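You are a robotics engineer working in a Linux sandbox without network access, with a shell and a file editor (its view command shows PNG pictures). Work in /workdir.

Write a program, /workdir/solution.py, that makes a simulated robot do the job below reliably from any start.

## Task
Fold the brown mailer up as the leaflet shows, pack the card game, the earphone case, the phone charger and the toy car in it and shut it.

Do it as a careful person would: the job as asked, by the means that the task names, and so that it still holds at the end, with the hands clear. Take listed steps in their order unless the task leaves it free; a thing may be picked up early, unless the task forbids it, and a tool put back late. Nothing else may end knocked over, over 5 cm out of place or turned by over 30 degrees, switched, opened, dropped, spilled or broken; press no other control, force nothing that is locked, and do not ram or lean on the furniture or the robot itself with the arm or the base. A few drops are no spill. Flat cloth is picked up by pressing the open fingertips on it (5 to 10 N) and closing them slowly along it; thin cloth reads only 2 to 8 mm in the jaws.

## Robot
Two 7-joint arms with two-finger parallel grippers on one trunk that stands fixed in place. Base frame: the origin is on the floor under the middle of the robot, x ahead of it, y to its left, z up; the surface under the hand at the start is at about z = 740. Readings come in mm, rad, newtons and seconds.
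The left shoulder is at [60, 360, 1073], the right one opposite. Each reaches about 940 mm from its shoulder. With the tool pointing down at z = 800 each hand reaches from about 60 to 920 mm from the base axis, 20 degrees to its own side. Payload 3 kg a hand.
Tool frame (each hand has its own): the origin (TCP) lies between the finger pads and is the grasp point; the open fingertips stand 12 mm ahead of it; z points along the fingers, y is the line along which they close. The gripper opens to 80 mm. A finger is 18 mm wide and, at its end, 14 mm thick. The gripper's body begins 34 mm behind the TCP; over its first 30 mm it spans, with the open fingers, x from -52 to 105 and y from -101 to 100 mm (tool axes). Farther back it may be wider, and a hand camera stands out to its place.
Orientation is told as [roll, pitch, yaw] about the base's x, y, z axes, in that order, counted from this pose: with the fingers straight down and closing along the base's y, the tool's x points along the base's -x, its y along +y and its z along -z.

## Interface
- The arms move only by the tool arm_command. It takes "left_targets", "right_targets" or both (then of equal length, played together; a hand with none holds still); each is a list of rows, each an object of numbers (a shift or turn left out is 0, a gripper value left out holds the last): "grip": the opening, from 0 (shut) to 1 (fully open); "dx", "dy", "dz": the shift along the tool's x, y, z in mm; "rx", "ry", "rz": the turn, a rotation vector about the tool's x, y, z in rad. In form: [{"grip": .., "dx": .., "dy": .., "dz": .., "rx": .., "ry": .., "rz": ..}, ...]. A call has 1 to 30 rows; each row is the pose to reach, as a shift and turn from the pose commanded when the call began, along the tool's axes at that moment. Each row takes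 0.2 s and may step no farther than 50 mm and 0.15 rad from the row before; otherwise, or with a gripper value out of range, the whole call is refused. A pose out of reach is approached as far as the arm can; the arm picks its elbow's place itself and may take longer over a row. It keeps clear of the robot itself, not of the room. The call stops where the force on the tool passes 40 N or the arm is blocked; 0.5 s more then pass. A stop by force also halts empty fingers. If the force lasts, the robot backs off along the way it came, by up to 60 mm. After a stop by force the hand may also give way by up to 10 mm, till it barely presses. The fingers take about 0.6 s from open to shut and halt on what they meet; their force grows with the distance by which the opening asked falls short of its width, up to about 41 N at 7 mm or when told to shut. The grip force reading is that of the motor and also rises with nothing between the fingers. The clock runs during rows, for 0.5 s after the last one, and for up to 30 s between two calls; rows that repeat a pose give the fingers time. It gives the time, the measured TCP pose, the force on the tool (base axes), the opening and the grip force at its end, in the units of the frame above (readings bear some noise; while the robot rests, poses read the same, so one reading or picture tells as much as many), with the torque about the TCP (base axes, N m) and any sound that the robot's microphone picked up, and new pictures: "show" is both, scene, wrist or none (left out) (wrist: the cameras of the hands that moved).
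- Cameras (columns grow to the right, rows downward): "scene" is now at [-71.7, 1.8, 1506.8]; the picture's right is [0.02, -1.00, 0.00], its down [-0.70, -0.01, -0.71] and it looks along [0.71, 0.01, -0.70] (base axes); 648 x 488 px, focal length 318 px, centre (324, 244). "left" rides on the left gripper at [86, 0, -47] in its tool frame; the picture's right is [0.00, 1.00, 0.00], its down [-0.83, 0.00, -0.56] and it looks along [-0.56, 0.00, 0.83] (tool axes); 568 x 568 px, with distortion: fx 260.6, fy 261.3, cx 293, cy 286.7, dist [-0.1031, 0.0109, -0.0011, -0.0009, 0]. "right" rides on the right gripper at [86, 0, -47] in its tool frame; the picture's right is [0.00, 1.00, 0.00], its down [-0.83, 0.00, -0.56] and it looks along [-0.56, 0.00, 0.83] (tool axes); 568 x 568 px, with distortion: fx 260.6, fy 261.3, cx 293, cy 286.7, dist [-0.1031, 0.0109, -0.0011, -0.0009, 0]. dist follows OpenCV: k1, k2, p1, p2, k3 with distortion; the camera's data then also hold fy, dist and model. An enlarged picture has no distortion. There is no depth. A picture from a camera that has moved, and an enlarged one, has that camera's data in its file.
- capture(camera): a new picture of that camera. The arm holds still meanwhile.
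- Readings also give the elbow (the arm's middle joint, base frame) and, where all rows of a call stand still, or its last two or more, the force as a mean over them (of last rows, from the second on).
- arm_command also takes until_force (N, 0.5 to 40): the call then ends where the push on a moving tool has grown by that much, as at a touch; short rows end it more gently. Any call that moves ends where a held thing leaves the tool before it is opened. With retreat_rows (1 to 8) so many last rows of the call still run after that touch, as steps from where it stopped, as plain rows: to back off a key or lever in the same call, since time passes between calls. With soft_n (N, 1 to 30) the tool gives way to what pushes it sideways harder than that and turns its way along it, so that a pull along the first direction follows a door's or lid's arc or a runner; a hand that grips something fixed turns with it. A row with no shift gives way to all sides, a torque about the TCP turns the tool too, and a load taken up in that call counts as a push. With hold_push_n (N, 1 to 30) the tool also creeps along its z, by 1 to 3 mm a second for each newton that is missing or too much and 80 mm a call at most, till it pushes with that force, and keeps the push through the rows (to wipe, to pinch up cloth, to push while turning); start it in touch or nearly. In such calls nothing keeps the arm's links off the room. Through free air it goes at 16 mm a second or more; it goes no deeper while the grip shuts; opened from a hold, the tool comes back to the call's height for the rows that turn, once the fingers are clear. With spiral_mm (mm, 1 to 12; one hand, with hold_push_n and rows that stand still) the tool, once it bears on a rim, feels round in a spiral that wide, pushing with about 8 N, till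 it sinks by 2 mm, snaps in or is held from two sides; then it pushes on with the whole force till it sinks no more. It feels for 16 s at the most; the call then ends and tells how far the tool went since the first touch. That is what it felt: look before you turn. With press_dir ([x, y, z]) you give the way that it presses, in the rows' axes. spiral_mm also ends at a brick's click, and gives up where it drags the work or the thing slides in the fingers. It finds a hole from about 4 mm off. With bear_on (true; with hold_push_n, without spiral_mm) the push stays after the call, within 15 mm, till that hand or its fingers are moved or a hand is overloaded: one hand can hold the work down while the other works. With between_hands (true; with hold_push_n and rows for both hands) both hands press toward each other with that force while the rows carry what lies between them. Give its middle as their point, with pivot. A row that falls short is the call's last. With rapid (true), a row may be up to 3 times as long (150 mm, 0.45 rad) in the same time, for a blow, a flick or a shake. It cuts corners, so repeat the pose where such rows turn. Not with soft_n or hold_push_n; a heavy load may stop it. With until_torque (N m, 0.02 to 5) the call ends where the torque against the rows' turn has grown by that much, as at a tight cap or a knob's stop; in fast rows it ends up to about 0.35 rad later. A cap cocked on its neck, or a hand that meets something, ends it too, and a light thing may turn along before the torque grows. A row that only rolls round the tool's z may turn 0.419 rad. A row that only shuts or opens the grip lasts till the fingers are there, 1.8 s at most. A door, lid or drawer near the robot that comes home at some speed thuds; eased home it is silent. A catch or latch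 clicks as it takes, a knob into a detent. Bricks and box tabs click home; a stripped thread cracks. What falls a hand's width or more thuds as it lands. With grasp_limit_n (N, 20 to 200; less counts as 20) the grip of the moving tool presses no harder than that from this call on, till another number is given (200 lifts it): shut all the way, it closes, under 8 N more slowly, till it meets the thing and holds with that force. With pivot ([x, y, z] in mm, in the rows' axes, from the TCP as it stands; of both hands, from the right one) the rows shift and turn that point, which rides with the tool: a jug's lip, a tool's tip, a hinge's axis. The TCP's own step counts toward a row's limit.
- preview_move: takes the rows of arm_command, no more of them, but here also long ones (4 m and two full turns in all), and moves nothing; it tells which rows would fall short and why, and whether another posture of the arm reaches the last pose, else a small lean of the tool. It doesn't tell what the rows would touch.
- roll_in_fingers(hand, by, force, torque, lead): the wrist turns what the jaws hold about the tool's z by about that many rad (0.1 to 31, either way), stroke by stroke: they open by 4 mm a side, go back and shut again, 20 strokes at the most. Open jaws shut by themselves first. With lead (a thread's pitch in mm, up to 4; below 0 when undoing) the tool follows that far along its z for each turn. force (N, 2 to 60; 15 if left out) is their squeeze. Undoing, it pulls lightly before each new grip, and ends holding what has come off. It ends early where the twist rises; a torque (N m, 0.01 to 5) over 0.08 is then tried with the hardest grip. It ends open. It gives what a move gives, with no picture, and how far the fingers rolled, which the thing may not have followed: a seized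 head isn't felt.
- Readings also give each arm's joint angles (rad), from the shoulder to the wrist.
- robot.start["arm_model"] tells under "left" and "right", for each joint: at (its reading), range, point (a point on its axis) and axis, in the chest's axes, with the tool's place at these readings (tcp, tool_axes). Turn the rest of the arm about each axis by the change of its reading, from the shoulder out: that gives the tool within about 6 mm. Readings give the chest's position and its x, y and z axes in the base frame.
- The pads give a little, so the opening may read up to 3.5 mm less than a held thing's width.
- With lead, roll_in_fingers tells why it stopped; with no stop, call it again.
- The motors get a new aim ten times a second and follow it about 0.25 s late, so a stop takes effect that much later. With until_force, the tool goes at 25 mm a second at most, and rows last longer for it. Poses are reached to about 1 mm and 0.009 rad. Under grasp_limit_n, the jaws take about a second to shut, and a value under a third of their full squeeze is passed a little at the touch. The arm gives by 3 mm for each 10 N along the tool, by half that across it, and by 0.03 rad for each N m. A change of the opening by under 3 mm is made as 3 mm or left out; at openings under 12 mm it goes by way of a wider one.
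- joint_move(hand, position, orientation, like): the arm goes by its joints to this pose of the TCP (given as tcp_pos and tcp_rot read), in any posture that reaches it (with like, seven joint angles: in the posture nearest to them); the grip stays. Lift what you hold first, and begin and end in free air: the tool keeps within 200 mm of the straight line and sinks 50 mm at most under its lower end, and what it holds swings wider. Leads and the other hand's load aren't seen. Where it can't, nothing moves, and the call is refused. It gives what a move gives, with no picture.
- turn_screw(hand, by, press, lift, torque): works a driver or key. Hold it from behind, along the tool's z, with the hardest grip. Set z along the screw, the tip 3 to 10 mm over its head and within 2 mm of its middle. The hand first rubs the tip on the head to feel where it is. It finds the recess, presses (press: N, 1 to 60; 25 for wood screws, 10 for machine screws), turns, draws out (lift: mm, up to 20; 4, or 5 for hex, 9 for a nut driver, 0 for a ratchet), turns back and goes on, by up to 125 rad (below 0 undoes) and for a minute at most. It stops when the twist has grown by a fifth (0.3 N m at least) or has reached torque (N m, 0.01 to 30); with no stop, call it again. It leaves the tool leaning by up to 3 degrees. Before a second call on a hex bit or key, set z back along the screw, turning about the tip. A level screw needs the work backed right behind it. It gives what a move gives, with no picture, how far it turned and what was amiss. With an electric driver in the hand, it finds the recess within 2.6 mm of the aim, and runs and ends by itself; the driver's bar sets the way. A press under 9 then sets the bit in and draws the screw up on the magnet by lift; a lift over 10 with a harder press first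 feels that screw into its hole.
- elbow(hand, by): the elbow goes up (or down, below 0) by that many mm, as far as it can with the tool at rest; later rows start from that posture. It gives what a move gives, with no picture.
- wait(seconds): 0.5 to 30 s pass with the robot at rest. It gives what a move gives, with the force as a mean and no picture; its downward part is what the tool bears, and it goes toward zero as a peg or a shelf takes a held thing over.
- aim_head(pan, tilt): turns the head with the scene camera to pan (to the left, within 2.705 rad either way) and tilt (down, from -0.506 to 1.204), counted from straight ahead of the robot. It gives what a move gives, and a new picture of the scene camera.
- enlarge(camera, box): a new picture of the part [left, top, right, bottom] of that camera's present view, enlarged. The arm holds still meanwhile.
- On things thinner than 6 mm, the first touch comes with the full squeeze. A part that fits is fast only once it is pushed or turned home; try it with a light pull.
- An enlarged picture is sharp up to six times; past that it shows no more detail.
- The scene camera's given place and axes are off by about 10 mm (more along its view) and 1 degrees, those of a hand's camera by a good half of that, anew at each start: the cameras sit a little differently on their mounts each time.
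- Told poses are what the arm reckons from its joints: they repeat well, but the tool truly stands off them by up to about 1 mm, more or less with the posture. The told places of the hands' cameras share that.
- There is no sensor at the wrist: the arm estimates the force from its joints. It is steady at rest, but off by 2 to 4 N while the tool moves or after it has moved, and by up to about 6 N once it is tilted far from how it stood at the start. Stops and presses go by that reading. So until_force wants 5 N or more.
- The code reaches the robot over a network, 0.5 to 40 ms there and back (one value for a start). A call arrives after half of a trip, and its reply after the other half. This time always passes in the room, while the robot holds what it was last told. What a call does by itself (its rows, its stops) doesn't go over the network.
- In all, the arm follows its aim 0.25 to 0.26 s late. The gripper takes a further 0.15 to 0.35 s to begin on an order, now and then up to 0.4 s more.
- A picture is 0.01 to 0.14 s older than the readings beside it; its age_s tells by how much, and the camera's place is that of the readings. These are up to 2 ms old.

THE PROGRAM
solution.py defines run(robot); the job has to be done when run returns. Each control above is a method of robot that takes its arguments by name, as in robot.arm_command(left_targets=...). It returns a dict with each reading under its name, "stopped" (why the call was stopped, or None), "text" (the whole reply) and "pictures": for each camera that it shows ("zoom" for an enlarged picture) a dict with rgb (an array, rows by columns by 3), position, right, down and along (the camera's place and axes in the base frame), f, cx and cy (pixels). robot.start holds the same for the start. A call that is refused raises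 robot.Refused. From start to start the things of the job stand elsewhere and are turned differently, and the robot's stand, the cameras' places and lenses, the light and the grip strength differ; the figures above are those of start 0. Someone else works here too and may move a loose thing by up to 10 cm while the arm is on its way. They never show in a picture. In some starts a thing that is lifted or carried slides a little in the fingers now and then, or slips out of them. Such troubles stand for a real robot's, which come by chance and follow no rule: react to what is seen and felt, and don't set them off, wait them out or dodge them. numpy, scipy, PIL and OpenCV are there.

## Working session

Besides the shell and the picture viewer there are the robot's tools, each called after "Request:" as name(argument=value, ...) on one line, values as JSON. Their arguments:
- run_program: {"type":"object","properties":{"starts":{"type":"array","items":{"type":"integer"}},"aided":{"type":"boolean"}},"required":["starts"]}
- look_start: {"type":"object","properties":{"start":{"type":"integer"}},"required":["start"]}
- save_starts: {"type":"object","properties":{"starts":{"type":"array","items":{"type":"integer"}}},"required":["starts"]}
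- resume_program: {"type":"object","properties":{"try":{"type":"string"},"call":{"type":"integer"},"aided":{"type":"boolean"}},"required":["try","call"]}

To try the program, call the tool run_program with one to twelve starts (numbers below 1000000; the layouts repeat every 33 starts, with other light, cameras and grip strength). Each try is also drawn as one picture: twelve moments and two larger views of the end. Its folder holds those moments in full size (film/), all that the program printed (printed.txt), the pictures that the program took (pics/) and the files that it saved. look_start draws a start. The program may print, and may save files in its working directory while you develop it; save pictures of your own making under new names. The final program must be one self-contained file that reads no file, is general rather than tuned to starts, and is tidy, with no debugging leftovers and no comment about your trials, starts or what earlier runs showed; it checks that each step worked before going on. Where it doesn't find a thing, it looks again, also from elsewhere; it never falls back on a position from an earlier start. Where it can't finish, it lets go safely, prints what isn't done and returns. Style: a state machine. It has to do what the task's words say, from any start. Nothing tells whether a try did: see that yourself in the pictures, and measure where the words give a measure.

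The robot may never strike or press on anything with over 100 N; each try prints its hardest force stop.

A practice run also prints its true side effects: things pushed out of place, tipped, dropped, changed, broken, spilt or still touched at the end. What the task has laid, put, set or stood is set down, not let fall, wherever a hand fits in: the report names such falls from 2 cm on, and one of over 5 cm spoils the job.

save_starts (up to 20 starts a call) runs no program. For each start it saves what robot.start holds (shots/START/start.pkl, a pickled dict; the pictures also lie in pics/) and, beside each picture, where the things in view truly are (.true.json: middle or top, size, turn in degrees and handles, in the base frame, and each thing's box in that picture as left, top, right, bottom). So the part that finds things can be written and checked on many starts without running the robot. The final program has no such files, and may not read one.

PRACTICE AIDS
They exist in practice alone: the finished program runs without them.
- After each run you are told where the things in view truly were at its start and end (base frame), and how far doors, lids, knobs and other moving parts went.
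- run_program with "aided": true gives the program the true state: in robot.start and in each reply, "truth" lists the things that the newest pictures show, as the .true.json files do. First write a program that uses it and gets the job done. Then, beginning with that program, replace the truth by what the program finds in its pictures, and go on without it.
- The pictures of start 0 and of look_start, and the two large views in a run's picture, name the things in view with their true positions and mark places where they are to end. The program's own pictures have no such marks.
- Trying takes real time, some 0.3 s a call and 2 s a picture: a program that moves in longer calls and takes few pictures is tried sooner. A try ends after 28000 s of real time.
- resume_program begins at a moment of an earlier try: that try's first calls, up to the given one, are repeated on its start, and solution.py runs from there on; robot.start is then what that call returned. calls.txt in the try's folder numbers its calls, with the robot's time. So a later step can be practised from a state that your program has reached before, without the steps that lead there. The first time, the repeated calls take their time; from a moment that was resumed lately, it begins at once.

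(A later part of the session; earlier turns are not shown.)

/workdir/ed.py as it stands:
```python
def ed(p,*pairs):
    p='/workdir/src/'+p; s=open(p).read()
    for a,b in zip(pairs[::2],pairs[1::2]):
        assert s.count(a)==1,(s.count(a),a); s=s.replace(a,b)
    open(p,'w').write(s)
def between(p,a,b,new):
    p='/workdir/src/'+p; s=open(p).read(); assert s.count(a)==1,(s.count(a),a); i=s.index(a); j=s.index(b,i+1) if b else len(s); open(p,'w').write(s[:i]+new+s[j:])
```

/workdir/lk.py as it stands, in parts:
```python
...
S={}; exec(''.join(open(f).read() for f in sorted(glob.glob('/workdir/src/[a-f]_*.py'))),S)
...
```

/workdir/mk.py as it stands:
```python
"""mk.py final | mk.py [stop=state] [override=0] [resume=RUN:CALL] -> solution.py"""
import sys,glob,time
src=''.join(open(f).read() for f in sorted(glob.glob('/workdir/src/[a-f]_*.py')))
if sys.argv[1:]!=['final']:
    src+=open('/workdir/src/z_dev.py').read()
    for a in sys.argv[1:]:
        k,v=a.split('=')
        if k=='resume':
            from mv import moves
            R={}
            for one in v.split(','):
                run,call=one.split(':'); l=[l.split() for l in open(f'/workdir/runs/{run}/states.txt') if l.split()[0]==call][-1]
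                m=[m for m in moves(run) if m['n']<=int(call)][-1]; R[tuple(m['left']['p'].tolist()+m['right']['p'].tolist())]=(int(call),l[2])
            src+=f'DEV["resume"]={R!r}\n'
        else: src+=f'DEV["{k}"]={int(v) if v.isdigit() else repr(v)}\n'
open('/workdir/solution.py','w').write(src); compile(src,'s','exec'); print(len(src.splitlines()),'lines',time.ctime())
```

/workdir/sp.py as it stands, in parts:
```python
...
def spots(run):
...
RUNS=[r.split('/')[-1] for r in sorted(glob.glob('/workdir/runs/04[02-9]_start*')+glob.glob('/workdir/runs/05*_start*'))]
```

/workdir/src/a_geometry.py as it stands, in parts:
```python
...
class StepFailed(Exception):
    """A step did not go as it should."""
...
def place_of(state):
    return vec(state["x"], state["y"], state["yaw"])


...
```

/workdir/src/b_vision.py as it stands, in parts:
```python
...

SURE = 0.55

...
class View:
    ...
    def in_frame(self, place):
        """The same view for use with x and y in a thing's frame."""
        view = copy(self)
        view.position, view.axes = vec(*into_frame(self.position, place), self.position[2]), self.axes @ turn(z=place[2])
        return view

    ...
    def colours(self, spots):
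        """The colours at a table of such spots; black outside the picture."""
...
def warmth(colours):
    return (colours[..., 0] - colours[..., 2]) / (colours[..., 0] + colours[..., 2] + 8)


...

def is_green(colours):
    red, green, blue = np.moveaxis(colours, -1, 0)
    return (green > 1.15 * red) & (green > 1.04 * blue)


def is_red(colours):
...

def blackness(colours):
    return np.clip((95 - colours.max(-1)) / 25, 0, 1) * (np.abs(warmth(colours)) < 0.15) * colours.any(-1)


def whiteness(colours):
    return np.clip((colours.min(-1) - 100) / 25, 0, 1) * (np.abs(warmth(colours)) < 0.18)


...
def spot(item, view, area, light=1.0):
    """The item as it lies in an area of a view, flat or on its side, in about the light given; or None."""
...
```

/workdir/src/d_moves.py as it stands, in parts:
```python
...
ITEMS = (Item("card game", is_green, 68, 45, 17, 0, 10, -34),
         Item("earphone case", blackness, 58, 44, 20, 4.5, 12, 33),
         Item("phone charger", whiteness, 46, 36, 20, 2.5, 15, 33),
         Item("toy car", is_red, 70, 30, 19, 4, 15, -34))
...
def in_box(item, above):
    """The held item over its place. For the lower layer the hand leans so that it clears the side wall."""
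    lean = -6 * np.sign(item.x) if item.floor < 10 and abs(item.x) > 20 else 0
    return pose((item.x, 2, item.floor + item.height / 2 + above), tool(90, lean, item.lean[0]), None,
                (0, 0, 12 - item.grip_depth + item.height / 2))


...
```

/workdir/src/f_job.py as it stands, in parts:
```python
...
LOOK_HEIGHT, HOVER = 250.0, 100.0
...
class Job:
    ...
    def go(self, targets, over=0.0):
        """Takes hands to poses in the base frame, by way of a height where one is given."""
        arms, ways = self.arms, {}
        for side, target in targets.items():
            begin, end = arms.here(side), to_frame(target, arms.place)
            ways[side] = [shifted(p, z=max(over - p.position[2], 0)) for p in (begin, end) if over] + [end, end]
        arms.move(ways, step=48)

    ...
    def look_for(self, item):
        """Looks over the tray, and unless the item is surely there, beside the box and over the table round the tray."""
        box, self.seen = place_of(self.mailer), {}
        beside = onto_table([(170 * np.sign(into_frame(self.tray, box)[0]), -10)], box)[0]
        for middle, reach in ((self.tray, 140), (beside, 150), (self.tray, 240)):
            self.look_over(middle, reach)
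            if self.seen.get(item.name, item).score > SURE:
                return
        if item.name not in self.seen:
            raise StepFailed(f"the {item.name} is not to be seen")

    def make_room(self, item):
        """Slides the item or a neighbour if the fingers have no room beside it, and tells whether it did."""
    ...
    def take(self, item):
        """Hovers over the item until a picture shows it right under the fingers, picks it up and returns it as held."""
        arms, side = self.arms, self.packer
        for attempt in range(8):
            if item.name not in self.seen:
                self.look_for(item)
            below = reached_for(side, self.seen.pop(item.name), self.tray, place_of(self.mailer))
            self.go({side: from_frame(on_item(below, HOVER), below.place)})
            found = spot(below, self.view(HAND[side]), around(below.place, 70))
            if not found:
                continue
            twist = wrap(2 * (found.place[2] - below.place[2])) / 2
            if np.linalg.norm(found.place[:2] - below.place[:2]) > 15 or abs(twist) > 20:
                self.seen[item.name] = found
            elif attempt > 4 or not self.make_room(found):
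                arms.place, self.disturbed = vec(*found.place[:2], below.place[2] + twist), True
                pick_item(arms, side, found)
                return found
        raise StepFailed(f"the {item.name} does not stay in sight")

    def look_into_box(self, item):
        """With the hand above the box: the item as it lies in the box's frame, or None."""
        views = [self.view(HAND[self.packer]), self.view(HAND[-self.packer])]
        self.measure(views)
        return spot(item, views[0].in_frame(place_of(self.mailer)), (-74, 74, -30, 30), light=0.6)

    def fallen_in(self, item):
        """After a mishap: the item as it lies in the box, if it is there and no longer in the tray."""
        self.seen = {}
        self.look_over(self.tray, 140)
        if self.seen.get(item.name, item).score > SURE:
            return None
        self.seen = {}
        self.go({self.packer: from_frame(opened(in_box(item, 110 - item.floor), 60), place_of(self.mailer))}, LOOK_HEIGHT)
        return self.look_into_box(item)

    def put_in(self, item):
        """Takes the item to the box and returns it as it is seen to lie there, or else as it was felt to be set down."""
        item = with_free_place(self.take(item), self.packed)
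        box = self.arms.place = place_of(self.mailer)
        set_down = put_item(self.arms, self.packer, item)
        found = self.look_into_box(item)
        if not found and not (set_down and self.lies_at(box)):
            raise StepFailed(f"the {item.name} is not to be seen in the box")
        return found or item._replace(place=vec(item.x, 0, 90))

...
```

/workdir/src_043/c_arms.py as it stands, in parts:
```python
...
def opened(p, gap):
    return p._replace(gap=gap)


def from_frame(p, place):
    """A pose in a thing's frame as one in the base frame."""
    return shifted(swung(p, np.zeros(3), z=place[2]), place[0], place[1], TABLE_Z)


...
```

```bash
cd /workdir; for w in 0.22 0.28; do sed -i -E "s/(colours.max\(-1\)\) \/ 25, 0, 1\) \* \(np.abs\(warmth\(colours\)\) < )[0-9.]+/\1$w/" src/b_vision.py; grep -n "95 - colours" src/b_vision.py; OMP_NUM_THREADS=1 python s6.py /tmp/new.pkl | grep earp; done
```

```text
91:    return np.clip((95 - colours.max(-1)) / 25, 0, 1) * (np.abs(warmth(colours)) < 0.22) * colours.any(-1)
043 17 171 earp high  0 0.63 SIDE [-285.6 -386.2] 3
043 18 178 earp box  0 0.53  [-432.9   44.7] -33
043 42 180 earp high  0 0.53 SIDE [-195.9  210.5] -13
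043 42 182 earp high  0 0.62 SIDE [205.  158.5] -89
043 42 184 earp high  0 0.54 SIDE [-196.4  212.1] -11
045 37 246 earp hover there 0 0.73  [1.2 8.1] 0.0
045 37 250 earp hover there 0 0.75  [1.8 7.5] 0.0
045 40 219 earp high  0 0.51  [-9.5 12.6] -87
045 40 225 earp high  0 0.53 SIDE [-12.2  15.2] -41
045 42 205 earp high  0 0.52 SIDE [-8.  25.9] 0.0
045 42 211 earp high  0 0.52 SIDE [-8.1 26.4] 0.0
045 42 221 earp high  0 0.56 SIDE [ 4.8 15.1] 76
earp high 53 score [75.6 82.4 89.9] ey [1.2 3.8 5. ] yaw [1. 5. 6.]
earp hover 40 score [66.7 72.3 83.3] ey [0.6 3.  8.1] yaw [1.  5.1 9. ]
earp box 27 score [54.  57.3 80.2] ey [0.4 1.8 4. ] yaw [ 1.   6.7 10. ]
91:    return np.clip((95 - colours.max(-1)) / 25, 0, 1) * (np.abs(warmth(colours)) < 0.28) * colours.any(-1)
043 17 171 earp high  0 0.63 SIDE [-285.6 -386.2] 3
043 17 207 earp box  0 0.45  [-527.  -189.5] 88
043 18 178 earp box  0 0.46  [-451.4   44.2] -67
043 42 180 earp high  0 0.44 SIDE [-198.4  210.4] -11
043 42 182 earp high  0 0.62 SIDE [205.  158.5] -89
043 42 184 earp high  0 0.44 SIDE [-198.2  210.5] -9
045 37 250 earp hover there 0 0.73  [1.8 8.6] 0.0
045 40 219 earp high  0 0.51  [-9.5 12.6] -87
045 40 223 earp box  0 0.46 SIDE [ -8.6 -90.5] -3
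045 40 225 earp high  0 0.53 SIDE [-12.2  15.2] -41
045 42 205 earp high  0 0.52 SIDE [-8.  25.9] 0.0
045 42 211 earp high  0 0.52 SIDE [-8.1 26.4] 0.0
045 42 221 earp high  0 0.56 SIDE [ 4.8 15.1] 76
earp high 53 score [69.  79.9 87.3] ey [0.9 1.8 2. ] yaw [1. 2. 4.]
earp hover 40 score [66.7 72.3 80.7] ey [0.7 2.9 8.6] yaw [ 1.  4. 13.]
earp box 27 score [53.9 68.3 73.6] ey [0.8 1.9 3.1] yaw [1.  3.7 5. ]
```

```bash
cd /workdir; sed -i -E "s/(colours.max\(-1\)\) \/ 25, 0, 1\) \* \(np.abs\(warmth\(colours\)\) < )[0-9.]+/\10.22/" src/b_vision.py; grep -n "95 - colours" src/b_vision.py; ./lg.sh 043 18 170 | sed -n '/PACK 1/,/PACK 2/p'; cat > s7.py <<'E'
"""false positives in the box: items not yet packed, on all in-box views"""
from sp import *
import multiprocessing as mp
globals().update({k:S[k] for k in ('ITEMS','spot')})
def one(run):
    out=[]; inside=set()
    try: L=list(spots(run))
    except Exception: return out
    for s in L:
        if not s['inbox']: continue
        t=s['truth']
        if t and abs(t[0][0])<90 and abs(t[0][1])<56: inside.add(s['name'])
        v=s['view']().in_frame(s['box'])
        for it in ITEMS:
            if it.name not in inside and t:
                f=spot(it._replace(floor=3+20*(it.name in('toy car','phone charger'))),v,(-74,74,-30,30),0.6)
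                out.append((it.name,f.score if f else 0,run,s['n']))
    return out
R=[x for o in mp.Pool().map(one,[r for r in RUNS if r!='042_start7' and r[:3] in('042','043','045') or int(r[:3])>48],1) for x in o]
for it in ITEMS:
    X=sorted([r[1:] for r in R if r[0]==it.name],reverse=True); print(it.name,len(X),[('%.2f'%a,b,c) for a,b,c in X[:6] if a])
E
OMP_NUM_THREADS=1 python s7.py
```

```text
91:    return np.clip((95 - colours.max(-1)) / 25, 0, 1) * (np.abs(warmth(colours)) < 0.22) * colours.any(-1)
PACK 1 #158 t303
    spot #161 earphone case [ 770.9 -163.7  120. ] ([772.0, -162.0, 755.0], -59.0, 0) ERR [ 0.9 -1.8] -1
    FAILED a finger came down on the earphone case or its neighbour
    failed #166 t314 g80/78 lid=-16 x=579 y=190 yaw=-90
    look #173 t324 ok 0.99 cpu0.1 lid=-16 x=579 y=190 yaw=-90 | ERR -0.7 -0.4 -0.4 Linwa=7 Lto=-6
PACK 1 #173 t324
    look #178 t330 ok 0.87 cpu0.1 lid=-16 x=579 y=190 yaw=-90 | ERR -2.0 -1.2 -0.5 Linwa=7 Lto=-6
    spot #178 earphone case None ([363.0, 161.0, 755.0], 31, 0)
    spot #180 earphone case [ 737.1 -179.   124. ] ([735.0, -176.0, 755.0], -59.0, 0) ERR [3.7 0.3] 3
    spot #180 toy car [ 648.1 -125.   132. ] ([649.0, -125.0, 754.0], -49.0, 0) ERR [-0.6 -0.6] 1
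    spot #180 phone charger [718.  -70.9 114. ] ([720.0, -81.0, 755.0], -65.0, 0) ERR [-10.    2.5] -1
    spot #182 earphone case [ 733.4 -176.1  126. ] ([735.0, -176.0, 755.0], -59.0, 0) ERR [-0.7 -1.4] 5
    look #192 t354 ok 0.87 cpu0.1 lid=-16 x=579 y=190 yaw=-90 | ERR -2.1 -1.1 -0.5 Linwa=7 Lto=-6
    spot #192 earphone case [33.  -0.5 82. ] ([33.0, 3.0, 753.0], 85, 0) ERR [-3.5 -0.3] -3
PACK 2 #193 t356
card game 6 []
earphone case 38 [('0.53', '043_start18', 178), ('0.49', '042_start4', 144), ('0.45', '043_start18', 157), ('0.43', '042_start0', 143)]
phone charger 98 [('0.61', '042_start12', 160), ('0.58', '042_start4', 144), ('0.57', '042_start16', 209), ('0.53', '045_start40', 223), ('0.53', '045_start40', 191), ('0.52', '042_start14', 152)]
toy car 87 []
```

```bash
cd /workdir; python - <<'E'
from ed import *
ed('b_vision.py','SURE = 0.55','SURE = 0.68','< 0.22) * colours.any','< 0.26) * colours.any','''def is_green(colours):
    red, green, blue = np.moveaxis(colours, -1, 0)
    return (green > 1.15 * red) & (green > 1.04 * blue)
''','''def is_green(colours):
    """Green, or print amid green."""
    red, green, blue = np.moveaxis(colours, -1, 0)
    return cv2.morphologyEx(np.uint8((green > 1.15 * red) & (green > 1.04 * blue)), cv2.MORPH_CLOSE, np.ones((15, 15))) > 0
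''','''(np.abs(warmth(colours)) < 0.18)''','''(np.abs(warmth(colours)) < 0.18) * ~is_green(colours)''')
between('f_job.py','''    def fallen_in(self, item):''','''    def put_in(self, item):''','''    def fallen_in(self, item):
        """After a mishap: the item as it lies in the box, unless it is seen better outside."""
        self.look_for(item)
        outside = self.seen.get(item.name, item).score
        if outside > SURE:
            return None
        self.seen = {}
        self.go({self.packer: from_frame(opened(in_box(item, 110 - item.floor), 60), place_of(self.mailer))}, LOOK_HEIGHT)
        found = self.look_into_box(item)
        return found if found and found.score > max(outside - 0.1, 0.5) else None

''')
ed('f_job.py','''                return
        if item.name not in self.seen:
            raise StepFailed(f"the {item.name} is not to be seen")
''','''                return
''','''                self.look_for(item)
            below =''','''                self.look_for(item)
            if item.name not in self.seen:
                raise StepFailed(f"the {item.name} is not to be seen")
            below =''')
E
OMP_NUM_THREADS=1 python s6.py /tmp/new.pkl | grep -v "high there.*SIDE \[ *-[0-9.]* *-\?[01]\.\|toy  high there 90" | awk '!/ 0\.[45][0-9] /'; OMP_NUM_THREADS=1 python s7.py
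```

```text
043 17 171 earp high  0 0.63 SIDE [-285.6 -386.2] 3
043 42 182 earp high  0 0.62 SIDE [205.  158.5] -89
045 36 265 phon hover  90 0.66  [-284.  -263.9] 53
045 36 275 phon hover  90 0.65  [-282.9 -265.7] 55
045 36 285 phon hover  90 0.64  [-283.8 -264.9] 55
045 37 250 earp hover there 0 0.74  [1.3 8. ] 0.0
045 42 213 phon high  0 0.60 SIDE [ 358.3 -131.8] -71
600 33
card high 59 score [86.4 91.3 93.4] ey [1.  2.9 3.9] yaw [1. 1. 2.]
card hover 40 score [82.8 88.  89.6] ey [0.7 1.6 2.5] yaw [1. 2. 5.]
card box 26 score [79.4 85.2 89. ] ey [0.4 1.6 2.1] yaw [1. 2. 2.]
earp high 53 score [76.1 80.6 89.1] ey [1.  2.  2.1] yaw [1. 3. 4.]
earp hover 40 score [66.7 72.3 81.7] ey [0.6 2.9 8. ] yaw [ 1.  4. 13.]
earp box 27 score [53.1 67.6 74.6] ey [0.5 1.8 2.3] yaw [1.  3.7 5. ]
phon high 72 score [69.6 78.9 86.2] ey [1.7 4.1 4.5] yaw [1. 3. 4.]
phon hover 33 score [62.1 70.5 75.5] ey [0.5 1.7 1.9] yaw [1. 2. 2.]
phon box 24 score [65.6 67.7 72.6] ey [0.6 1.  1.5] yaw [0. 2. 3.]
toy  high 99 score [66.1 72.8 89.1] ey [0.9 4.  4.9] yaw [1. 3. 6.]
toy  hover 36 score [64.4 67.9 79.5] ey [0.6 1.8 2.1] yaw [1. 3. 3.]
toy  box 22 score [78.5 86.9 89.5] ey [0.6 1.8 2. ] yaw [0. 2. 8.]
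card game 6 []
earphone case 38 [('0.57', '042_start3', 142), ('0.52', '042_start4', 144), ('0.50', '043_start18', 157), ('0.50', '042_start10', 153), ('0.47', '043_start41', 150), ('0.46', '042_start13', 150)]
phone charger 98 [('0.46', '042_start12', 188)]
toy car 87 []
```

```bash
cd /workdir; python - <<'E'
from ed import *
ed('b_vision.py','''    return np.clip((95 - colours.max(-1)) / 25, 0, 1) * (np.abs(warmth(colours)) < 0.26) * colours.any(-1)''','''    return np.clip((95 - colours.max(-1)) / 25, 0, 1) * is_neutral(colours, 0.26)''',
'''(np.abs(warmth(colours)) < 0.18) * ~is_green(colours)''','is_neutral(colours, 0.18)','''def blackness(colours):''','''def is_neutral(colours, tolerance):
    return (np.abs(warmth(colours)) < tolerance) & colours.any(-1) & ~is_green(colours)


def blackness(colours):''')
E
OMP_NUM_THREADS=1 python s6.py /tmp/new.pkl | grep earp | awk '!/ 0\.[45][0-9] /'; OMP_NUM_THREADS=1 python s7.py; cat md.py; cat mock.py | head -40
```

```text
043 17 171 earp high  0 0.63 SIDE [-285.6 -386.2] 3
043 42 182 earp high  0 0.62 SIDE [205.  158.5] -89
045 37 250 earp hover there 0 0.74  [1.3 8. ] 0.0
earp high 53 score [76.1 80.6 89.1] ey [0.9 2.  2.1] yaw [1.  2.4 4. ]
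earp hover 40 score [66.7 72.3 81.7] ey [0.6 2.9 8. ] yaw [ 1.  4. 13.]
earp box 27 score [57.1 67.6 74.6] ey [0.5 2.  7.1] yaw [ 1.   4.7 86. ]
card game 6 []
earphone case 38 [('0.57', '042_start3', 142), ('0.52', '042_start4', 144), ('0.47', '043_start41', 150), ('0.45', '043_start17', 154), ('0.44', '043_start17', 167), ('0.43', '045_start40', 223)]
phone charger 98 [('0.46', '042_start12', 188)]
toy car 87 []
import sys,mock,os,numpy as np
i=int(sys.argv[1]); mock.enter(f'/workdir/mock/{i}'); G=mock.load(); G['DEV'].update(drill=1,stop='wings'); s=mock.Mock(i); last=[None]
def hook(s,k):
    q=s.truth(); p=np.array([q['x'],q['y'],q['yaw']])
    if last[0] is not None and np.abs(p-last[0]).max()>1.5 and 'PACK' in open('log.txt').read(): open('log.txt','a').write('      BOX MOVED before %d: %s %s\n'%(G['_JOB'][0].robot.n+1,(p-last[0]).round(),{k:round(v) for k,v in s.touch.items() if v>.3}))
    last[0]=p
s.hook=hook; G['run'](s)
L=open('log.txt').read(); print(L[L.index('PACK'):])
"""the stand-in with cameras, tray and items: python mock.py LAYOUT [stop]"""
import sys,os,pickle,numpy as np,cv2,sur,ik
from sur import Rot,D
LAY=pickle.load(open('/workdir/lay.pkl','rb'))
for L in LAY: L['edge']=min((428,478,528),key=lambda e:abs(e-L['edge']))
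sur.ITEMS['phone charger']=((46,36,20),.03,'.95 .95 .95'); sur.ITEMS['earphone case']=((56,44,20),.03,'.15 .15 .15')
LONG={'F':'front wall','B':'back wall','lid':'lid','tuck':'tuck flap'}
for k,n in (('L','left'),('R','right')): LONG.update({k+'o':n+' outer wall',k+'t':n+' wall top',k+'i':n+' inner wall',k+'Fe':n+' front ear',k+'Be':n+' back ear',k+'w':n+' lid wing'})
class Mock(sur.Sim):
    def __init__(s,i,**kw):
        L=LAY[i]; x,y,w=L['tray']; xml=getattr(sur,'xml0',sur.xml); sur.xml0=xml
        tray=f'<body name="tray" pos="{x/1e3} {y/1e3} .74" euler="0 0 {w}">'+''.join(f'<geom name="tray{k}" type="box" pos="{p}" size="{z}" rgba=".8 .58 .3 1"/>' for k,(p,z) in enumerate((('0 0 .0025','.09 .1125 .0025'),('.0875 0 .008','.0025 .1125 .008'),('-.0875 0 .008','.0025 .1125 .008'),('0 .11 .008','.09 .0025 .008'),('0 -.11 .008','.09 .0025 .008'))))+'</body>'
        sur.xml=lambda P:xml(P).replace('</worldbody>',tray+'</worldbody>').replace('.5 .56 .56 1','.55 .55 .55 1')
        kw.setdefault('pose',tuple(L['m'])); kw.setdefault('items',{n:(p[0],p[1],745.2+sur.ITEMS[n][0][2]/2,p[2]) for n,p in L['items'].items()})
        super().__init__(edge=L['edge'],mup=1.1,**kw); r=np.random.default_rng(i); s.err={c:(r.normal(0,3,3),Rot.from_rotvec(r.normal(0,.3*D,3)).as_matrix()) for c in ('left','right','scene')}
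        s.pan,s.tilt=.1,.8; s.start.update({'head pan, tilt':[.1,.8],'truth':[]}); s.nl=len(s.latched); s.pics=[]; s.hook=None
    def arm_command(s,**k):
        if s.hook: s.hook(s,k)
        r=super().arm_command(**k)
        if len(s.latched)>s.nl: r['text']='heard: click, click'; s.nl=len(s.latched)
        if r['stopped']: r['text']='stopped in row %d: '%s.row+{'force':'the force passed its limit','touch':'touch','slip':'the held thing left the tool'}[r['stopped']]
        return r
    slips={}
    def trip(s,rows):
        for n,x in list(s.slips.items()):
            p,_=s.pose(n); q,R=s.pose(); loc=(p-q)@R
            if p[2]>780 and abs(loc[0])<x:
                del s.slips[n]; b=s.m.body(n); s.d.qpos[s.m.jnt_qposadr[b.jntadr[0]]+2]-=.016; s.tick(s.cmd,15); return 'slip'
    def aim_head(s,pan,tilt): s.pan,s.tilt=pan,tilt; return s.capture('scene')
    def enlarge(s,camera,box):
        bad={k:v for k,v in s.touch.items() if v>1 and ('.' in k.split('>')[1] or 'tray' in k or k.split('.')[1][:3] not in('pad','tip','fin'))}
        if bad: open('log.txt','a').write('      touch '+' '.join('%s:%.0f'%kv for kv in bad.items())+'\n')
        s.touch={}; s.snap('%.0f'%s.d.time,az=-60,el=35,dist=800); return dict(s.read(None),truth=s.things())
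    def things(s):
        q=s.truth(); out=[dict(name='brown mailer',centre=[q['x'],q['y'],q['z']],yaw=q['yaw'],tilt=q['tilt'])]+[dict(name='brown mailer '+LONG[k],now=v) for k,v in q['ang'].items()]
        for n in s.P['items']: p,R=s.pose(n); out.append(dict(name=n,centre=p.round(1).tolist(),yaw=round(np.arctan2(R[1,0],R[0,0])/D),tilt=round(np.arccos(np.clip(R[2,2],-1,1))/D)))
        return out
    def capture(s,camera):
        if camera=='scene':
            o=np.array([-71.7,1.8,1506.8]); A=(Rot.from_euler('ZY',[s.pan,s.tilt]).as_matrix()@np.array([[0,-1,0],[0,0,-1],[1,0,0.]]).T).T; W,H,f=648,488,318
```

```bash
cd /workdir; python mk.py; (timeout 560 python md.py 9 > /tmp/md9.txt 2>&1 &) ; timeout 560 python mock.py 16 > /tmp/m16.txt 2>&1; tail -3 /tmp/m16.txt | cut -c1-200; sleep 20; grep -c . /tmp/md9.txt; grep -E "PACK|DRILL|FAILED|Error|WINGS|slide" /tmp/md9.txt | cut -c1-140 | tail -30; grep -E "FAILED|touch|Error" mock/16/log.txt | cut -c1-200 | head
```

```text
1821 lines Sun Jan  3 16:30:57 2027
PRESS 4 #257 t425

IK []
0
      touch left.box>lid:2 left.box>Lw:2 right.pilot>lid:2 right.pilot>tuck:2 right.box>lid:6 right.box>tuck:2
      TXT 121 ['stopped in row 3: touch']
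      touch right.box>Rw:5 right.box>lid:1
      touch left.palm>Lt:1
```

```bash
cd /workdir; sleep 45; grep -E "PACK|DRILL|FAILED|Error|WINGS|slide" /tmp/md9.txt | cut -c1-140 | tail -30; grep -E "look|^[A-Z]" mock/16/log.txt | cut -c1-150 | sed -n '6,14p;$p'
```

```text
PACK  #109 t202
    DRILL crowd 79.945807011924
    FAILED StepFailed: a finger came down on the card game or its neighbour
PACK  #142 t248
    slide #147 earphone case [ 698.7 -100.2  348. ] [  3.3 -15.7]
PACK 1 #166 t284
    DRILL earphone case box
    FAILED StepFailed: drill
PACK 1 #188 t315
    slide #195 earphone case [568.1  84.6  -2. ] [  1.1 -32. ]
PACK 2 #216 t358
    DRILL phone charger wall
    FAILED StepFailed: drill
PACK 2 #238 t390
    slide #243 phone charger [608.1 -73.1  78. ] [-3.3 15.7]
PACK 3 #262 t430
    DRILL toy car rim
    FAILED StepFailed: drill
PACK 3 #280 t452
    slide #285 toy car [612.5 -74.7  80. ] [-2.1 11.8]
    slide #293 toy car [612.4 -75.4  80. ] [-2.1 11.8]
    slide #301 toy car [611.6 -76.3  80. ] [-2.1 11.8]
    slide #309 toy car [611.7 -77.1  80. ] [-2.1 11.8]
    slide #317 toy car [610.8 -77.9  80. ] [-2.1 11.8]
WINGS 4 #341 t553
    look #40 t43 ok 1.00 cpu0.5 x=489 y=244 yaw=-14 | ERR -0.0 0.1 0.0 
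    look #48 t52 ok 1.00 cpu0.1 x=460 y=232 | ERR -0.0 0.0 0.0 
FRONT  #48 t52
ALIGN  #48 t52 edge [426.   -0.3] tray [646.3  -3.   19. ]
    look #58 t72 ok 0.97 cpu0.6 front=83 x=460 y=232 | ERR 0.0 0.0 0.1 
BACK  #58 t72
ALIGN  #58 t72 edge [426.   -0.3] tray [646.3  -3.   19. ]
    look #71 t109 ok 0.88 cpu0.7 back=86 front=80 lid=-12 x=465 y=223 | ERR 1.0 -0.1 0.3 Lbaea=-9
LEFT_SIDE  #71 t109
PRESS 4 #257 t425
```

```bash
cd /workdir; python mk.py; rm -rf src_049; cp -r src src_049
```

```text
1821 lines Sun Jan  3 16:43:06 2027
```

Request:
run_program(starts=[7,37,39,44,45,46,47,48,50,51,52,33], aided=true)

```text
start 7: the program ran to its end; ended at 504 s after 281 calls; force stops 0; side effects: none; picture: runs/049_start7/film.png
truly, at the start (base frame, mm): brown mailer middle [697.0, 344.0, 741.0], turned -26.0 degrees; card game middle [753.0, 79.0, 753.0], turned 71.0 degrees; brown mailer inside top [698.0, 347.0, 743.0], turned -26.0 degrees; earphone case middle [735.0, 1.0, 755.0], turned 162.0 degrees; phone charger middle [827.0, -27.0, 755.0], turned 156.0 degrees; toy car middle [852.0, 53.0, 754.0], turned 172.0 degrees; brown mailer left front ear middle [556.0, 319.0, 741.0], turned to -0.0 degrees (shut 90.0, open 0.0); brown mailer left wall top middle [558.0, 412.0, 741.0], turned to -0.0 degrees (shut 90.0, open 0.0); brown mailer left inner wall middle [529.0, 426.0, 741.0], turned to -0.0 degrees (shut 90.0, open 0.0); brown mailer left outer wall middle [587.0, 398.0, 741.0], turned to -0.0 degrees (shut 90.0, open 0.0); brown mailer front wall middle [659.0, 267.0, 741.0], turned to 0.0 degrees (shut 90.0, open 0.0); brown mailer left back ear middle [631.0, 470.0, 741.0], turned to 0.0 degrees (shut 90.0, open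 0.0); brown mailer back wall middle [735.0, 421.0, 741.0], turned to -0.0 degrees (shut 90.0, open 0.0); brown mailer right front ear middle [763.0, 218.0, 741.0], turned to -0.0 degrees (shut 90.0, open 0.0); lost property tray middle [793.0, 27.0, 748.0], turned 76.0 degrees; brown mailer left lid wing middle [679.0, 542.0, 741.0], turned to 0.0 degrees (shut 90.0, open 0.0)
truly, at the end (base frame, mm): brown mailer middle [589.0, 124.0, 741.0], turned -88.0 degrees; brown mailer left wall top middle [586.0, 214.0, 800.0], turned to 79.3 degrees (shut 90.0, open 0.0); brown mailer right wall top middle [592.0, 34.0, 800.0], turned to 83.4 degrees (shut 90.0, open 0.0); brown mailer left lid wing middle [586.0, 201.0, 776.0], turned to 103.2 degrees (shut 90.0, open 0.0); brown mailer left outer wall middle [585.0, 217.0, 771.0], turned to 89.6 degrees (shut 90.0, open 0.0); brown mailer right lid wing middle [592.0, 46.0, 776.0], turned to 101.3 degrees (shut 90.0, open 0.0); brown mailer left inner wall middle [586.0, 210.0, 772.0], turned to 99.9 degrees (shut 90.0, open 0.0); brown mailer right outer wall middle [592.0, 31.0, 771.0], turned to 89.6 degrees (shut 90.0, open 0.0); brown mailer right inner wall middle [591.0, 38.0, 772.0], turned to 95.9 degrees (shut 90.0, open 0.0); brown mailer lid middle [589.0, 124.0, 797.0], turned to 91.2 degrees (shut 90.0, open 0.0); brown mailer back wall middle [644.0, 126.0, 771.0], turned to 91.2 degrees (shut 90.0, open 0.0); brown mailer front wall middle [532.0, 122.0, 770.0], turned to 89.2 degrees (shut 90.0, open 0.0); brown mailer tuck flap middle [535.0, 122.0, 769.0], turned to 88.3 degrees (shut 90.0, open 0.0); lost property tray middle [794.0, 23.0, 748.0], turned 75.0 degrees
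truly, parts that move: brown mailer left front ear turns from 90 (shut) to 0 (open) degrees: -0 at the start, -11.2 to 172 on the way, 89.5 at the end; brown mailer left wall top turns from 90 (shut) to 0 (open) degrees: -0 at the start, -0 to 79.5 on the way, 79.3 at the end; brown mailer left inner wall turns from 90 (shut) to 0 (open) degrees: -0 at the start, -0 to 113.5 on the way, 99.9 at the end; brown mailer left outer wall turns from 90 (shut) to 0 (open) degrees: -0 at the start, -0.7 to 90.3 on the way, 89.6 at the end; brown mailer front wall turns from 90 (shut) to 0 (open) degrees: 0 at the start, 0 to 140.2 on the way, 89.2 at the end; brown mailer left back ear turns from 90 (shut) to 0 (open) degrees: 0 at the start, -24.6 to 161.7 on the way, 89.5 at the end; brown mailer back wall turns from 90 (shut) to 0 (open) degrees: -0 at the start, -0 to 146.6 on the way, 91.2 at the end; brown mailer right front ear turns from 90 (shut) to 0 (open) degrees: -0 at the start, -11.2 to 172 on the way, 89.5 at the end
Trouble with packing the four things: the phone charger is not between the fingers
The mailer is folded, packed and shut.

start 37: the program ran to its end; ended at 436 s after 237 calls; force stops 0; side effects: none; picture: runs/049_start37/film.png
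truly, at the start (base frame, mm): brown mailer middle [656.0, 186.0, 741.0], turned 12.0 degrees; card game middle [642.0, -177.0, 753.0], turned 131.0 degrees; brown mailer inside top [655.0, 190.0, 743.0], turned 12.0 degrees; earphone case middle [701.0, -231.0, 755.0], turned -138.0 degrees; phone charger middle [770.0, -164.0, 755.0], turned -144.0 degrees; toy car middle [713.0, -103.0, 754.0], turned -128.0 degrees; brown mailer left back ear middle [527.0, 245.0, 741.0], turned to 0.0 degrees (shut 90.0, open 0.0); brown mailer left outer wall middle [536.0, 161.0, 741.0], turned to -0.0 degrees (shut 90.0, open 0.0); brown mailer left wall top middle [504.0, 154.0, 741.0], turned to 0.0 degrees (shut 90.0, open 0.0); brown mailer left inner wall middle [473.0, 148.0, 741.0], turned to 0.0 degrees (shut 90.0, open 0.0); brown mailer left lid wing middle [520.0, 332.0, 741.0], turned to 0.0 degrees (shut 90.0, open 0.0); brown mailer left front ear middle [561.0, 80.0, 741.0], turned to -0.0 degrees (shut 90.0, open 0.0); brown mailer back wall middle [639.0, 270.0, 741.0], turned to -0.0 degrees (shut 90.0, open 0.0); lost property tray middle [707.0, -167.0, 748.0], turned 136.0 degrees; brown mailer lid middle [622.0, 352.0, 741.0], turned to -0.0 degrees (shut 90.0, open 0.0); brown mailer front wall middle [673.0, 102.0, 741.0], turned to 0.0 degrees (shut 90.0, open 0.0)
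truly, at the end (base frame, mm): brown mailer middle [568.0, 173.0, 741.0], turned -90.0 degrees; brown mailer left wall top middle [568.0, 263.0, 800.0], turned to 84.5 degrees (shut 90.0, open 0.0); brown mailer right wall top middle [569.0, 82.0, 800.0], turned to 87.6 degrees (shut 90.0, open 0.0); brown mailer left lid wing middle [568.0, 250.0, 776.0], turned to 103.2 degrees (shut 90.0, open 0.0); brown mailer left outer wall middle [568.0, 266.0, 771.0], turned to 89.5 degrees (shut 90.0, open 0.0); brown mailer right lid wing middle [569.0, 95.0, 776.0], turned to 101.1 degrees (shut 90.0, open 0.0); brown mailer left inner wall middle [568.0, 259.0, 772.0], turned to 94.7 degrees (shut 90.0, open 0.0); brown mailer right outer wall middle [569.0, 79.0, 771.0], turned to 89.5 degrees (shut 90.0, open 0.0); brown mailer right inner wall middle [569.0, 86.0, 771.0], turned to 91.7 degrees (shut 90.0, open 0.0); brown mailer right front ear middle [537.0, 82.0, 769.0], turned to 89.5 degrees (shut 90.0, open 0.0); brown mailer lid middle [569.0, 173.0, 797.0], turned to 91.3 degrees (shut 90.0, open 0.0); brown mailer back wall middle [624.0, 173.0, 771.0], turned to 91.1 degrees (shut 90.0, open 0.0); brown mailer front wall middle [511.0, 172.0, 770.0], turned to 89.3 degrees (shut 90.0, open 0.0); brown mailer tuck flap middle [515.0, 172.0, 769.0], turned to 88.2 degrees (shut 90.0, open 0.0); lost property tray middle [707.0, -167.0, 748.0], turned 136.0 degrees; toy boat middle [750.0, 650.0, 757.0], turned -20.0 degrees
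truly, parts that move: brown mailer left back ear turns from 90 (shut) to 0 (open) degrees: 0 at the start, -42.1 to 172 on the way, 89.5 at the end; brown mailer left outer wall turns from 90 (shut) to 0 (open) degrees: -0 at the start, -1.6 to 90.4 on the way, 89.5 at the end; brown mailer left wall top turns from 90 (shut) to 0 (open) degrees: 0 at the start, 0 to 85.4 on the way, 84.5 at the end; brown mailer left inner wall turns from 90 (shut) to 0 (open) degrees: 0 at the start, 0 to 100.7 on the way, 94.7 at the end; brown mailer left lid wing turns from 90 (shut) to 0 (open) degrees: 0 at the start, 0 to 172 on the way, 103.2 at the end; brown mailer left front ear turns from 90 (shut) to 0 (open) degrees: -0 at the start, -14.2 to 172 on the way, 89.5 at the end; brown mailer back wall turns from 90 (shut) to 0 (open) degrees: -0 at the start, -0 to 151.6 on the way, 91.1 at the end; brown mailer lid turns from 90 (shut) to 0 (open) degrees: -0 at the start, -19.9 to 91.3 on the way, 91.3 at the end
The mailer is folded, packed and shut.

start 39: the program ran to its end; ended at 453 s after 248 calls; force stops 0; side effects: none; picture: runs/049_start39/film.png
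truly, at the start (base frame, mm): brown mailer middle [687.0, 45.0, 741.0], turned 35.0 degrees; card game middle [776.0, -242.0, 753.0], turned -46.0 degrees; brown mailer inside top [685.0, 48.0, 743.0], turned 35.0 degrees; earphone case middle [715.0, -190.0, 755.0], turned 45.0 degrees; phone charger middle [649.0, -260.0, 755.0], turned 39.0 degrees; toy car middle [709.0, -318.0, 754.0], turned 55.0 degrees; brown mailer lid middle [590.0, 184.0, 741.0], turned to -0.0 degrees (shut 90.0, open 0.0); brown mailer tuck flap middle [544.0, 250.0, 741.0], turned to -0.0 degrees (shut 90.0, open 0.0); brown mailer right lid wing middle [674.0, 244.0, 741.0], turned to 0.0 degrees (shut 90.0, open 0.0); brown mailer back wall middle [638.0, 115.0, 741.0], turned to -0.0 degrees (shut 90.0, open 0.0); brown mailer left lid wing middle [505.0, 126.0, 741.0], turned to 0.0 degrees (shut 90.0, open 0.0); brown mailer right back ear middle [733.0, 179.0, 741.0], turned to 0.0 degrees (shut 90.0, open 0.0); brown mailer left back ear middle [545.0, 48.0, 741.0], turned to 0.0 degrees (shut 90.0, open 0.0); brown mailer right outer wall middle [787.0, 115.0, 741.0], turned to -0.0 degrees (shut 90.0, open 0.0); brown mailer right wall top middle [814.0, 133.0, 741.0], turned to 0.0 degrees (shut 90.0, open 0.0); brown mailer left outer wall middle [586.0, -25.0, 741.0], turned to -0.0 degrees (shut 90.0, open 0.0)
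truly, at the end (base frame, mm): brown mailer middle [556.0, 158.0, 741.0], turned -84.0 degrees; brown mailer right wall top middle [565.0, 68.0, 800.0], turned to 88.1 degrees (shut 90.0, open 0.0); brown mailer left wall top middle [547.0, 247.0, 800.0], turned to 81.6 degrees (shut 90.0, open 0.0); brown mailer right lid wing middle [564.0, 80.0, 776.0], turned to 101.2 degrees (shut 90.0, open 0.0); brown mailer right outer wall middle [565.0, 64.0, 771.0], turned to 89.5 degrees (shut 90.0, open 0.0); brown mailer right inner wall middle [564.0, 72.0, 771.0], turned to 91.1 degrees (shut 90.0, open 0.0); brown mailer right front ear middle [533.0, 65.0, 770.0], turned to 89.5 degrees (shut 90.0, open 0.0); brown mailer left lid wing middle [549.0, 234.0, 776.0], turned to 103.2 degrees (shut 90.0, open 0.0); brown mailer left outer wall middle [547.0, 251.0, 771.0], turned to 89.6 degrees (shut 90.0, open 0.0); brown mailer left inner wall middle [547.0, 244.0, 772.0], turned to 97.6 degrees (shut 90.0, open 0.0); brown mailer lid middle [556.0, 158.0, 797.0], turned to 91.2 degrees (shut 90.0, open 0.0); brown mailer front wall middle [499.0, 152.0, 770.0], turned to 89.2 degrees (shut 90.0, open 0.0); brown mailer tuck flap middle [502.0, 152.0, 769.0], turned to 88.3 degrees (shut 90.0, open 0.0); brown mailer back wall middle [611.0, 163.0, 771.0], turned to 91.2 degrees (shut 90.0, open 0.0); lost property tray middle [712.0, -254.0, 748.0], turned -41.0 degrees; toy boat middle [800.0, 600.0, 757.0], turned -20.0 degrees
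truly, parts that move: brown mailer lid turns from 90 (shut) to 0 (open) degrees: -0 at the start, -20.5 to 91.2 on the way, 91.2 at the end; brown mailer tuck flap turns from 90 (shut) to 0 (open) degrees: -0 at the start, -1.2 to 109 on the way, 88.3 at the end; brown mailer right lid wing turns from 90 (shut) to 0 (open) degrees: 0 at the start, -0.7 to 172 on the way, 101.2 at the end; brown mailer back wall turns from 90 (shut) to 0 (open) degrees: -0 at the start, -0 to 148.1 on the way, 91.2 at the end; brown mailer left lid wing turns from 90 (shut) to 0 (open) degrees: 0 at the start, 0 to 172 on the way, 103.2 at the end; brown mailer right back ear turns from 90 (shut) to 0 (open) degrees: 0 at the start, -27.8 to 172 on the way, 89.5 at the end; brown mailer left back ear turns from 90 (shut) to 0 (open) degrees: 0 at the start, -27.8 to 165.2 on the way, 89.5 at the end; brown mailer right outer wall turns from 90 (shut) to 0 (open) degrees: -0 at the start, -0 to 90.4 on the way, 89.5 at the end
Trouble with packing the four things: the toy car is not between the fingers
The mailer is folded, packed and shut.

start 44: the program ran to its end; ended at 469 s after 254 calls; force stops 0; side effects: none; picture: runs/049_start44/film.png
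truly, at the start (base frame, mm): brown mailer middle [615.0, 218.0, 741.0], turned -11.0 degrees; card game middle [726.0, -168.0, 753.0], turned 37.0 degrees; brown mailer inside top [616.0, 222.0, 743.0], turned -11.0 degrees; earphone case middle [668.0, -222.0, 755.0], turned 128.0 degrees; phone charger middle [729.0, -296.0, 755.0], turned 122.0 degrees; toy car middle [794.0, -244.0, 754.0], turned 138.0 degrees; lost property tray middle [731.0, -233.0, 748.0], turned 42.0 degrees; brown mailer front wall middle [599.0, 135.0, 741.0], turned to 0.0 degrees (shut 90.0, open 0.0); brown mailer back wall middle [632.0, 302.0, 741.0], turned to -0.0 degrees (shut 90.0, open 0.0); brown mailer right outer wall middle [735.0, 195.0, 741.0], turned to -0.0 degrees (shut 90.0, open 0.0); brown mailer right front ear middle [712.0, 114.0, 741.0], turned to -0.0 degrees (shut 90.0, open 0.0); brown mailer left outer wall middle [495.0, 242.0, 741.0], turned to -0.0 degrees (shut 90.0, open 0.0); brown mailer left front ear middle [486.0, 158.0, 741.0], turned to -0.0 degrees (shut 90.0, open 0.0); brown mailer right back ear middle [744.0, 279.0, 741.0], turned to 0.0 degrees (shut 90.0, open 0.0); brown mailer right wall top middle [767.0, 189.0, 741.0], turned to 0.0 degrees (shut 90.0, open 0.0); brown mailer left back ear middle [519.0, 323.0, 741.0], turned to 0.0 degrees (shut 90.0, open 0.0)
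truly, at the end (base frame, mm): brown mailer middle [568.0, 100.0, 741.0], turned -89.0 degrees; brown mailer left wall top middle [566.0, 190.0, 800.0], turned to 84.0 degrees (shut 90.0, open 0.0); brown mailer right wall top middle [570.0, 10.0, 800.0], turned to 83.8 degrees (shut 90.0, open 0.0); brown mailer left lid wing middle [567.0, 177.0, 776.0], turned to 103.2 degrees (shut 90.0, open 0.0); brown mailer left outer wall middle [566.0, 193.0, 771.0], turned to 89.5 degrees (shut 90.0, open 0.0); brown mailer left inner wall middle [566.0, 186.0, 772.0], turned to 95.2 degrees (shut 90.0, open 0.0); brown mailer right lid wing middle [571.0, 22.0, 776.0], turned to 101.0 degrees (shut 90.0, open 0.0); brown mailer right outer wall middle [570.0, 6.0, 771.0], turned to 89.5 degrees (shut 90.0, open 0.0); brown mailer right inner wall middle [570.0, 14.0, 772.0], turned to 95.4 degrees (shut 90.0, open 0.0); brown mailer right front ear middle [538.0, 9.0, 769.0], turned to 89.5 degrees (shut 90.0, open 0.0); brown mailer lid middle [569.0, 100.0, 797.0], turned to 91.5 degrees (shut 90.0, open 0.0); brown mailer back wall middle [624.0, 101.0, 771.0], turned to 90.9 degrees (shut 90.0, open 0.0); brown mailer front wall middle [511.0, 99.0, 770.0], turned to 89.4 degrees (shut 90.0, open 0.0); brown mailer tuck flap middle [515.0, 99.0, 769.0], turned to 88.0 degrees (shut 90.0, open 0.0); lost property tray middle [731.0, -233.0, 748.0], turned 42.0 degrees
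truly, parts that move: brown mailer front wall turns from 90 (shut) to 0 (open) degrees: 0 at the start, 0 to 142.9 on the way, 89.4 at the end; brown mailer back wall turns from 90 (shut) to 0 (open) degrees: -0 at the start, -0 to 149.9 on the way, 90.9 at the end; brown mailer right outer wall turns from 90 (shut) to 0 (open) degrees: -0 at the start, -0 to 90.2 on the way, 89.5 at the end; brown mailer right front ear turns from 90 (shut) to 0 (open) degrees: -0 at the start, -18.3 to 172 on the way, 89.5 at the end; brown mailer left outer wall turns from 90 (shut) to 0 (open) degrees: -0 at the start, -1.5 to 89.9 on the way, 89.5 at the end; brown mailer left front ear turns from 90 (shut) to 0 (open) degrees: -0 at the start, -18.3 to 172 on the way, 89.5 at the end; brown mailer right back ear turns from 90 (shut) to 0 (open) degrees: 0 at the start, -35.1 to 172 on the way, 89.5 at the end; brown mailer right wall top turns from 90 (shut) to 0 (open) degrees: 0 at the start, 0 to 87.1 on the way, 83.8 at the end
Trouble with packing the four things: a finger came down on the earphone case or its neighbour
The mailer is folded, packed and shut.

start 45: the program ran to its end; ended at 444 s after 247 calls; force stops 0; side effects: none; picture: runs/049_start45/film.png
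truly, at the start (base frame, mm): brown mailer middle [547.0, 221.0, 741.0], turned -98.0 degrees; card game middle [591.0, -88.0, 753.0], turned 93.0 degrees; brown mailer inside top [551.0, 220.0, 743.0], turned -98.0 degrees; earphone case middle [604.0, -167.0, 755.0], turned -176.0 degrees; phone charger middle [699.0, -158.0, 755.0], turned 178.0 degrees; toy car middle [692.0, -75.0, 754.0], turned -166.0 degrees; brown mailer front wall middle [462.0, 232.0, 741.0], turned to 0.0 degrees (shut 90.0, open 0.0); brown mailer right outer wall middle [530.0, 100.0, 741.0], turned to -0.0 degrees (shut 90.0, open 0.0); brown mailer right front ear middle [448.0, 118.0, 741.0], turned to -0.0 degrees (shut 90.0, open 0.0); brown mailer back wall middle [632.0, 210.0, 741.0], turned to -0.0 degrees (shut 90.0, open 0.0); brown mailer right wall top middle [526.0, 67.0, 741.0], turned to 0.0 degrees (shut 90.0, open 0.0); brown mailer right back ear middle [615.0, 96.0, 741.0], turned to 0.0 degrees (shut 90.0, open 0.0); brown mailer right inner wall middle [522.0, 36.0, 741.0], turned to 0.0 degrees (shut 90.0, open 0.0); brown mailer left outer wall middle [563.0, 342.0, 741.0], turned to -0.0 degrees (shut 90.0, open 0.0); brown mailer left front ear middle [478.0, 346.0, 741.0], turned to -0.0 degrees (shut 90.0, open 0.0); brown mailer left back ear middle [645.0, 324.0, 741.0], turned to 0.0 degrees (shut 90.0, open 0.0)
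truly, at the end (base frame, mm): brown mailer middle [568.0, 183.0, 741.0], turned -89.0 degrees; brown mailer left wall top middle [566.0, 273.0, 800.0], turned to 82.1 degrees (shut 90.0, open 0.0); brown mailer right wall top middle [570.0, 93.0, 800.0], turned to 84.2 degrees (shut 90.0, open 0.0); brown mailer left lid wing middle [566.0, 260.0, 776.0], turned to 103.2 degrees (shut 90.0, open 0.0); brown mailer right lid wing middle [570.0, 105.0, 776.0], turned to 101.2 degrees (shut 90.0, open 0.0); brown mailer left outer wall middle [566.0, 276.0, 771.0], turned to 89.6 degrees (shut 90.0, open 0.0); brown mailer right outer wall middle [570.0, 89.0, 771.0], turned to 89.5 degrees (shut 90.0, open 0.0); brown mailer left inner wall middle [566.0, 269.0, 772.0], turned to 97.1 degrees (shut 90.0, open 0.0); brown mailer right inner wall middle [569.0, 97.0, 772.0], turned to 95.0 degrees (shut 90.0, open 0.0); brown mailer right front ear middle [538.0, 92.0, 769.0], turned to 89.5 degrees (shut 90.0, open 0.0); brown mailer lid middle [568.0, 183.0, 797.0], turned to 91.3 degrees (shut 90.0, open 0.0); brown mailer back wall middle [624.0, 184.0, 771.0], turned to 91.1 degrees (shut 90.0, open 0.0); brown mailer front wall middle [511.0, 182.0, 770.0], turned to 89.3 degrees (shut 90.0, open 0.0); brown mailer tuck flap middle [514.0, 182.0, 769.0], turned to 88.2 degrees (shut 90.0, open 0.0); lost property tray middle [648.0, -121.0, 748.0], turned 98.0 degrees; mailer leaflet middle [967.0, 251.0, 873.0], turned -100.0 degrees
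truly, parts that move: brown mailer front wall turns from 90 (shut) to 0 (open) degrees: 0 at the start, 0 to 142 on the way, 89.3 at the end; brown mailer right outer wall turns from 90 (shut) to 0 (open) degrees: -0 at the start, -0 to 90 on the way, 89.5 at the end; brown mailer right front ear turns from 90 (shut) to 0 (open) degrees: -0 at the start, -15 to 172 on the way, 89.5 at the end; brown mailer back wall turns from 90 (shut) to 0 (open) degrees: -0 at the start, -0 to 149.5 on the way, 91.1 at the end; brown mailer right wall top turns from 90 (shut) to 0 (open) degrees: 0 at the start, 0 to 87.7 on the way, 84.2 at the end; brown mailer right back ear turns from 90 (shut) to 0 (open) degrees: 0 at the start, -33.4 to 172 on the way, 89.5 at the end; brown mailer right inner wall turns from 90 (shut) to 0 (open) degrees: 0 at the start, 0 to 110.7 on the way, 95 at the end; brown mailer left outer wall turns from 90 (shut) to 0 (open) degrees: -0 at the start, -1.7 to 90.4 on the way, 89.6 at the end
The mailer is folded, packed and shut.

start 46: the program ran to its end; ended at 481 s after 272 calls; force stops 0; side effects: none; picture: runs/049_start46/film.png
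truly, at the start (base frame, mm): brown mailer middle [619.0, 232.0, 741.0], turned -99.0 degrees; card game middle [562.0, -137.0, 753.0], turned 129.0 degrees; brown mailer inside top [623.0, 232.0, 743.0], turned -99.0 degrees; earphone case middle [619.0, -193.0, 755.0], turned -140.0 degrees; phone charger middle [690.0, -129.0, 755.0], turned -146.0 degrees; toy car middle [635.0, -66.0, 754.0], turned -130.0 degrees; brown mailer back wall middle [703.0, 220.0, 741.0], turned to -0.0 degrees (shut 90.0, open 0.0); brown mailer front wall middle [534.0, 245.0, 741.0], turned to 0.0 degrees (shut 90.0, open 0.0); brown mailer right outer wall middle [601.0, 111.0, 741.0], turned to -0.0 degrees (shut 90.0, open 0.0); brown mailer right back ear middle [685.0, 106.0, 741.0], turned to 0.0 degrees (shut 90.0, open 0.0); brown mailer left outer wall middle [637.0, 354.0, 741.0], turned to -0.0 degrees (shut 90.0, open 0.0); lost property tray middle [627.0, -129.0, 748.0], turned 134.0 degrees; brown mailer right front ear middle [518.0, 131.0, 741.0], turned to -0.0 degrees (shut 90.0, open 0.0); brown mailer right wall top middle [596.0, 79.0, 741.0], turned to 0.0 degrees (shut 90.0, open 0.0); brown mailer left back ear middle [719.0, 333.0, 741.0], turned to 0.0 degrees (shut 90.0, open 0.0); brown mailer left front ear middle [553.0, 358.0, 741.0], turned to -0.0 degrees (shut 90.0, open 0.0)
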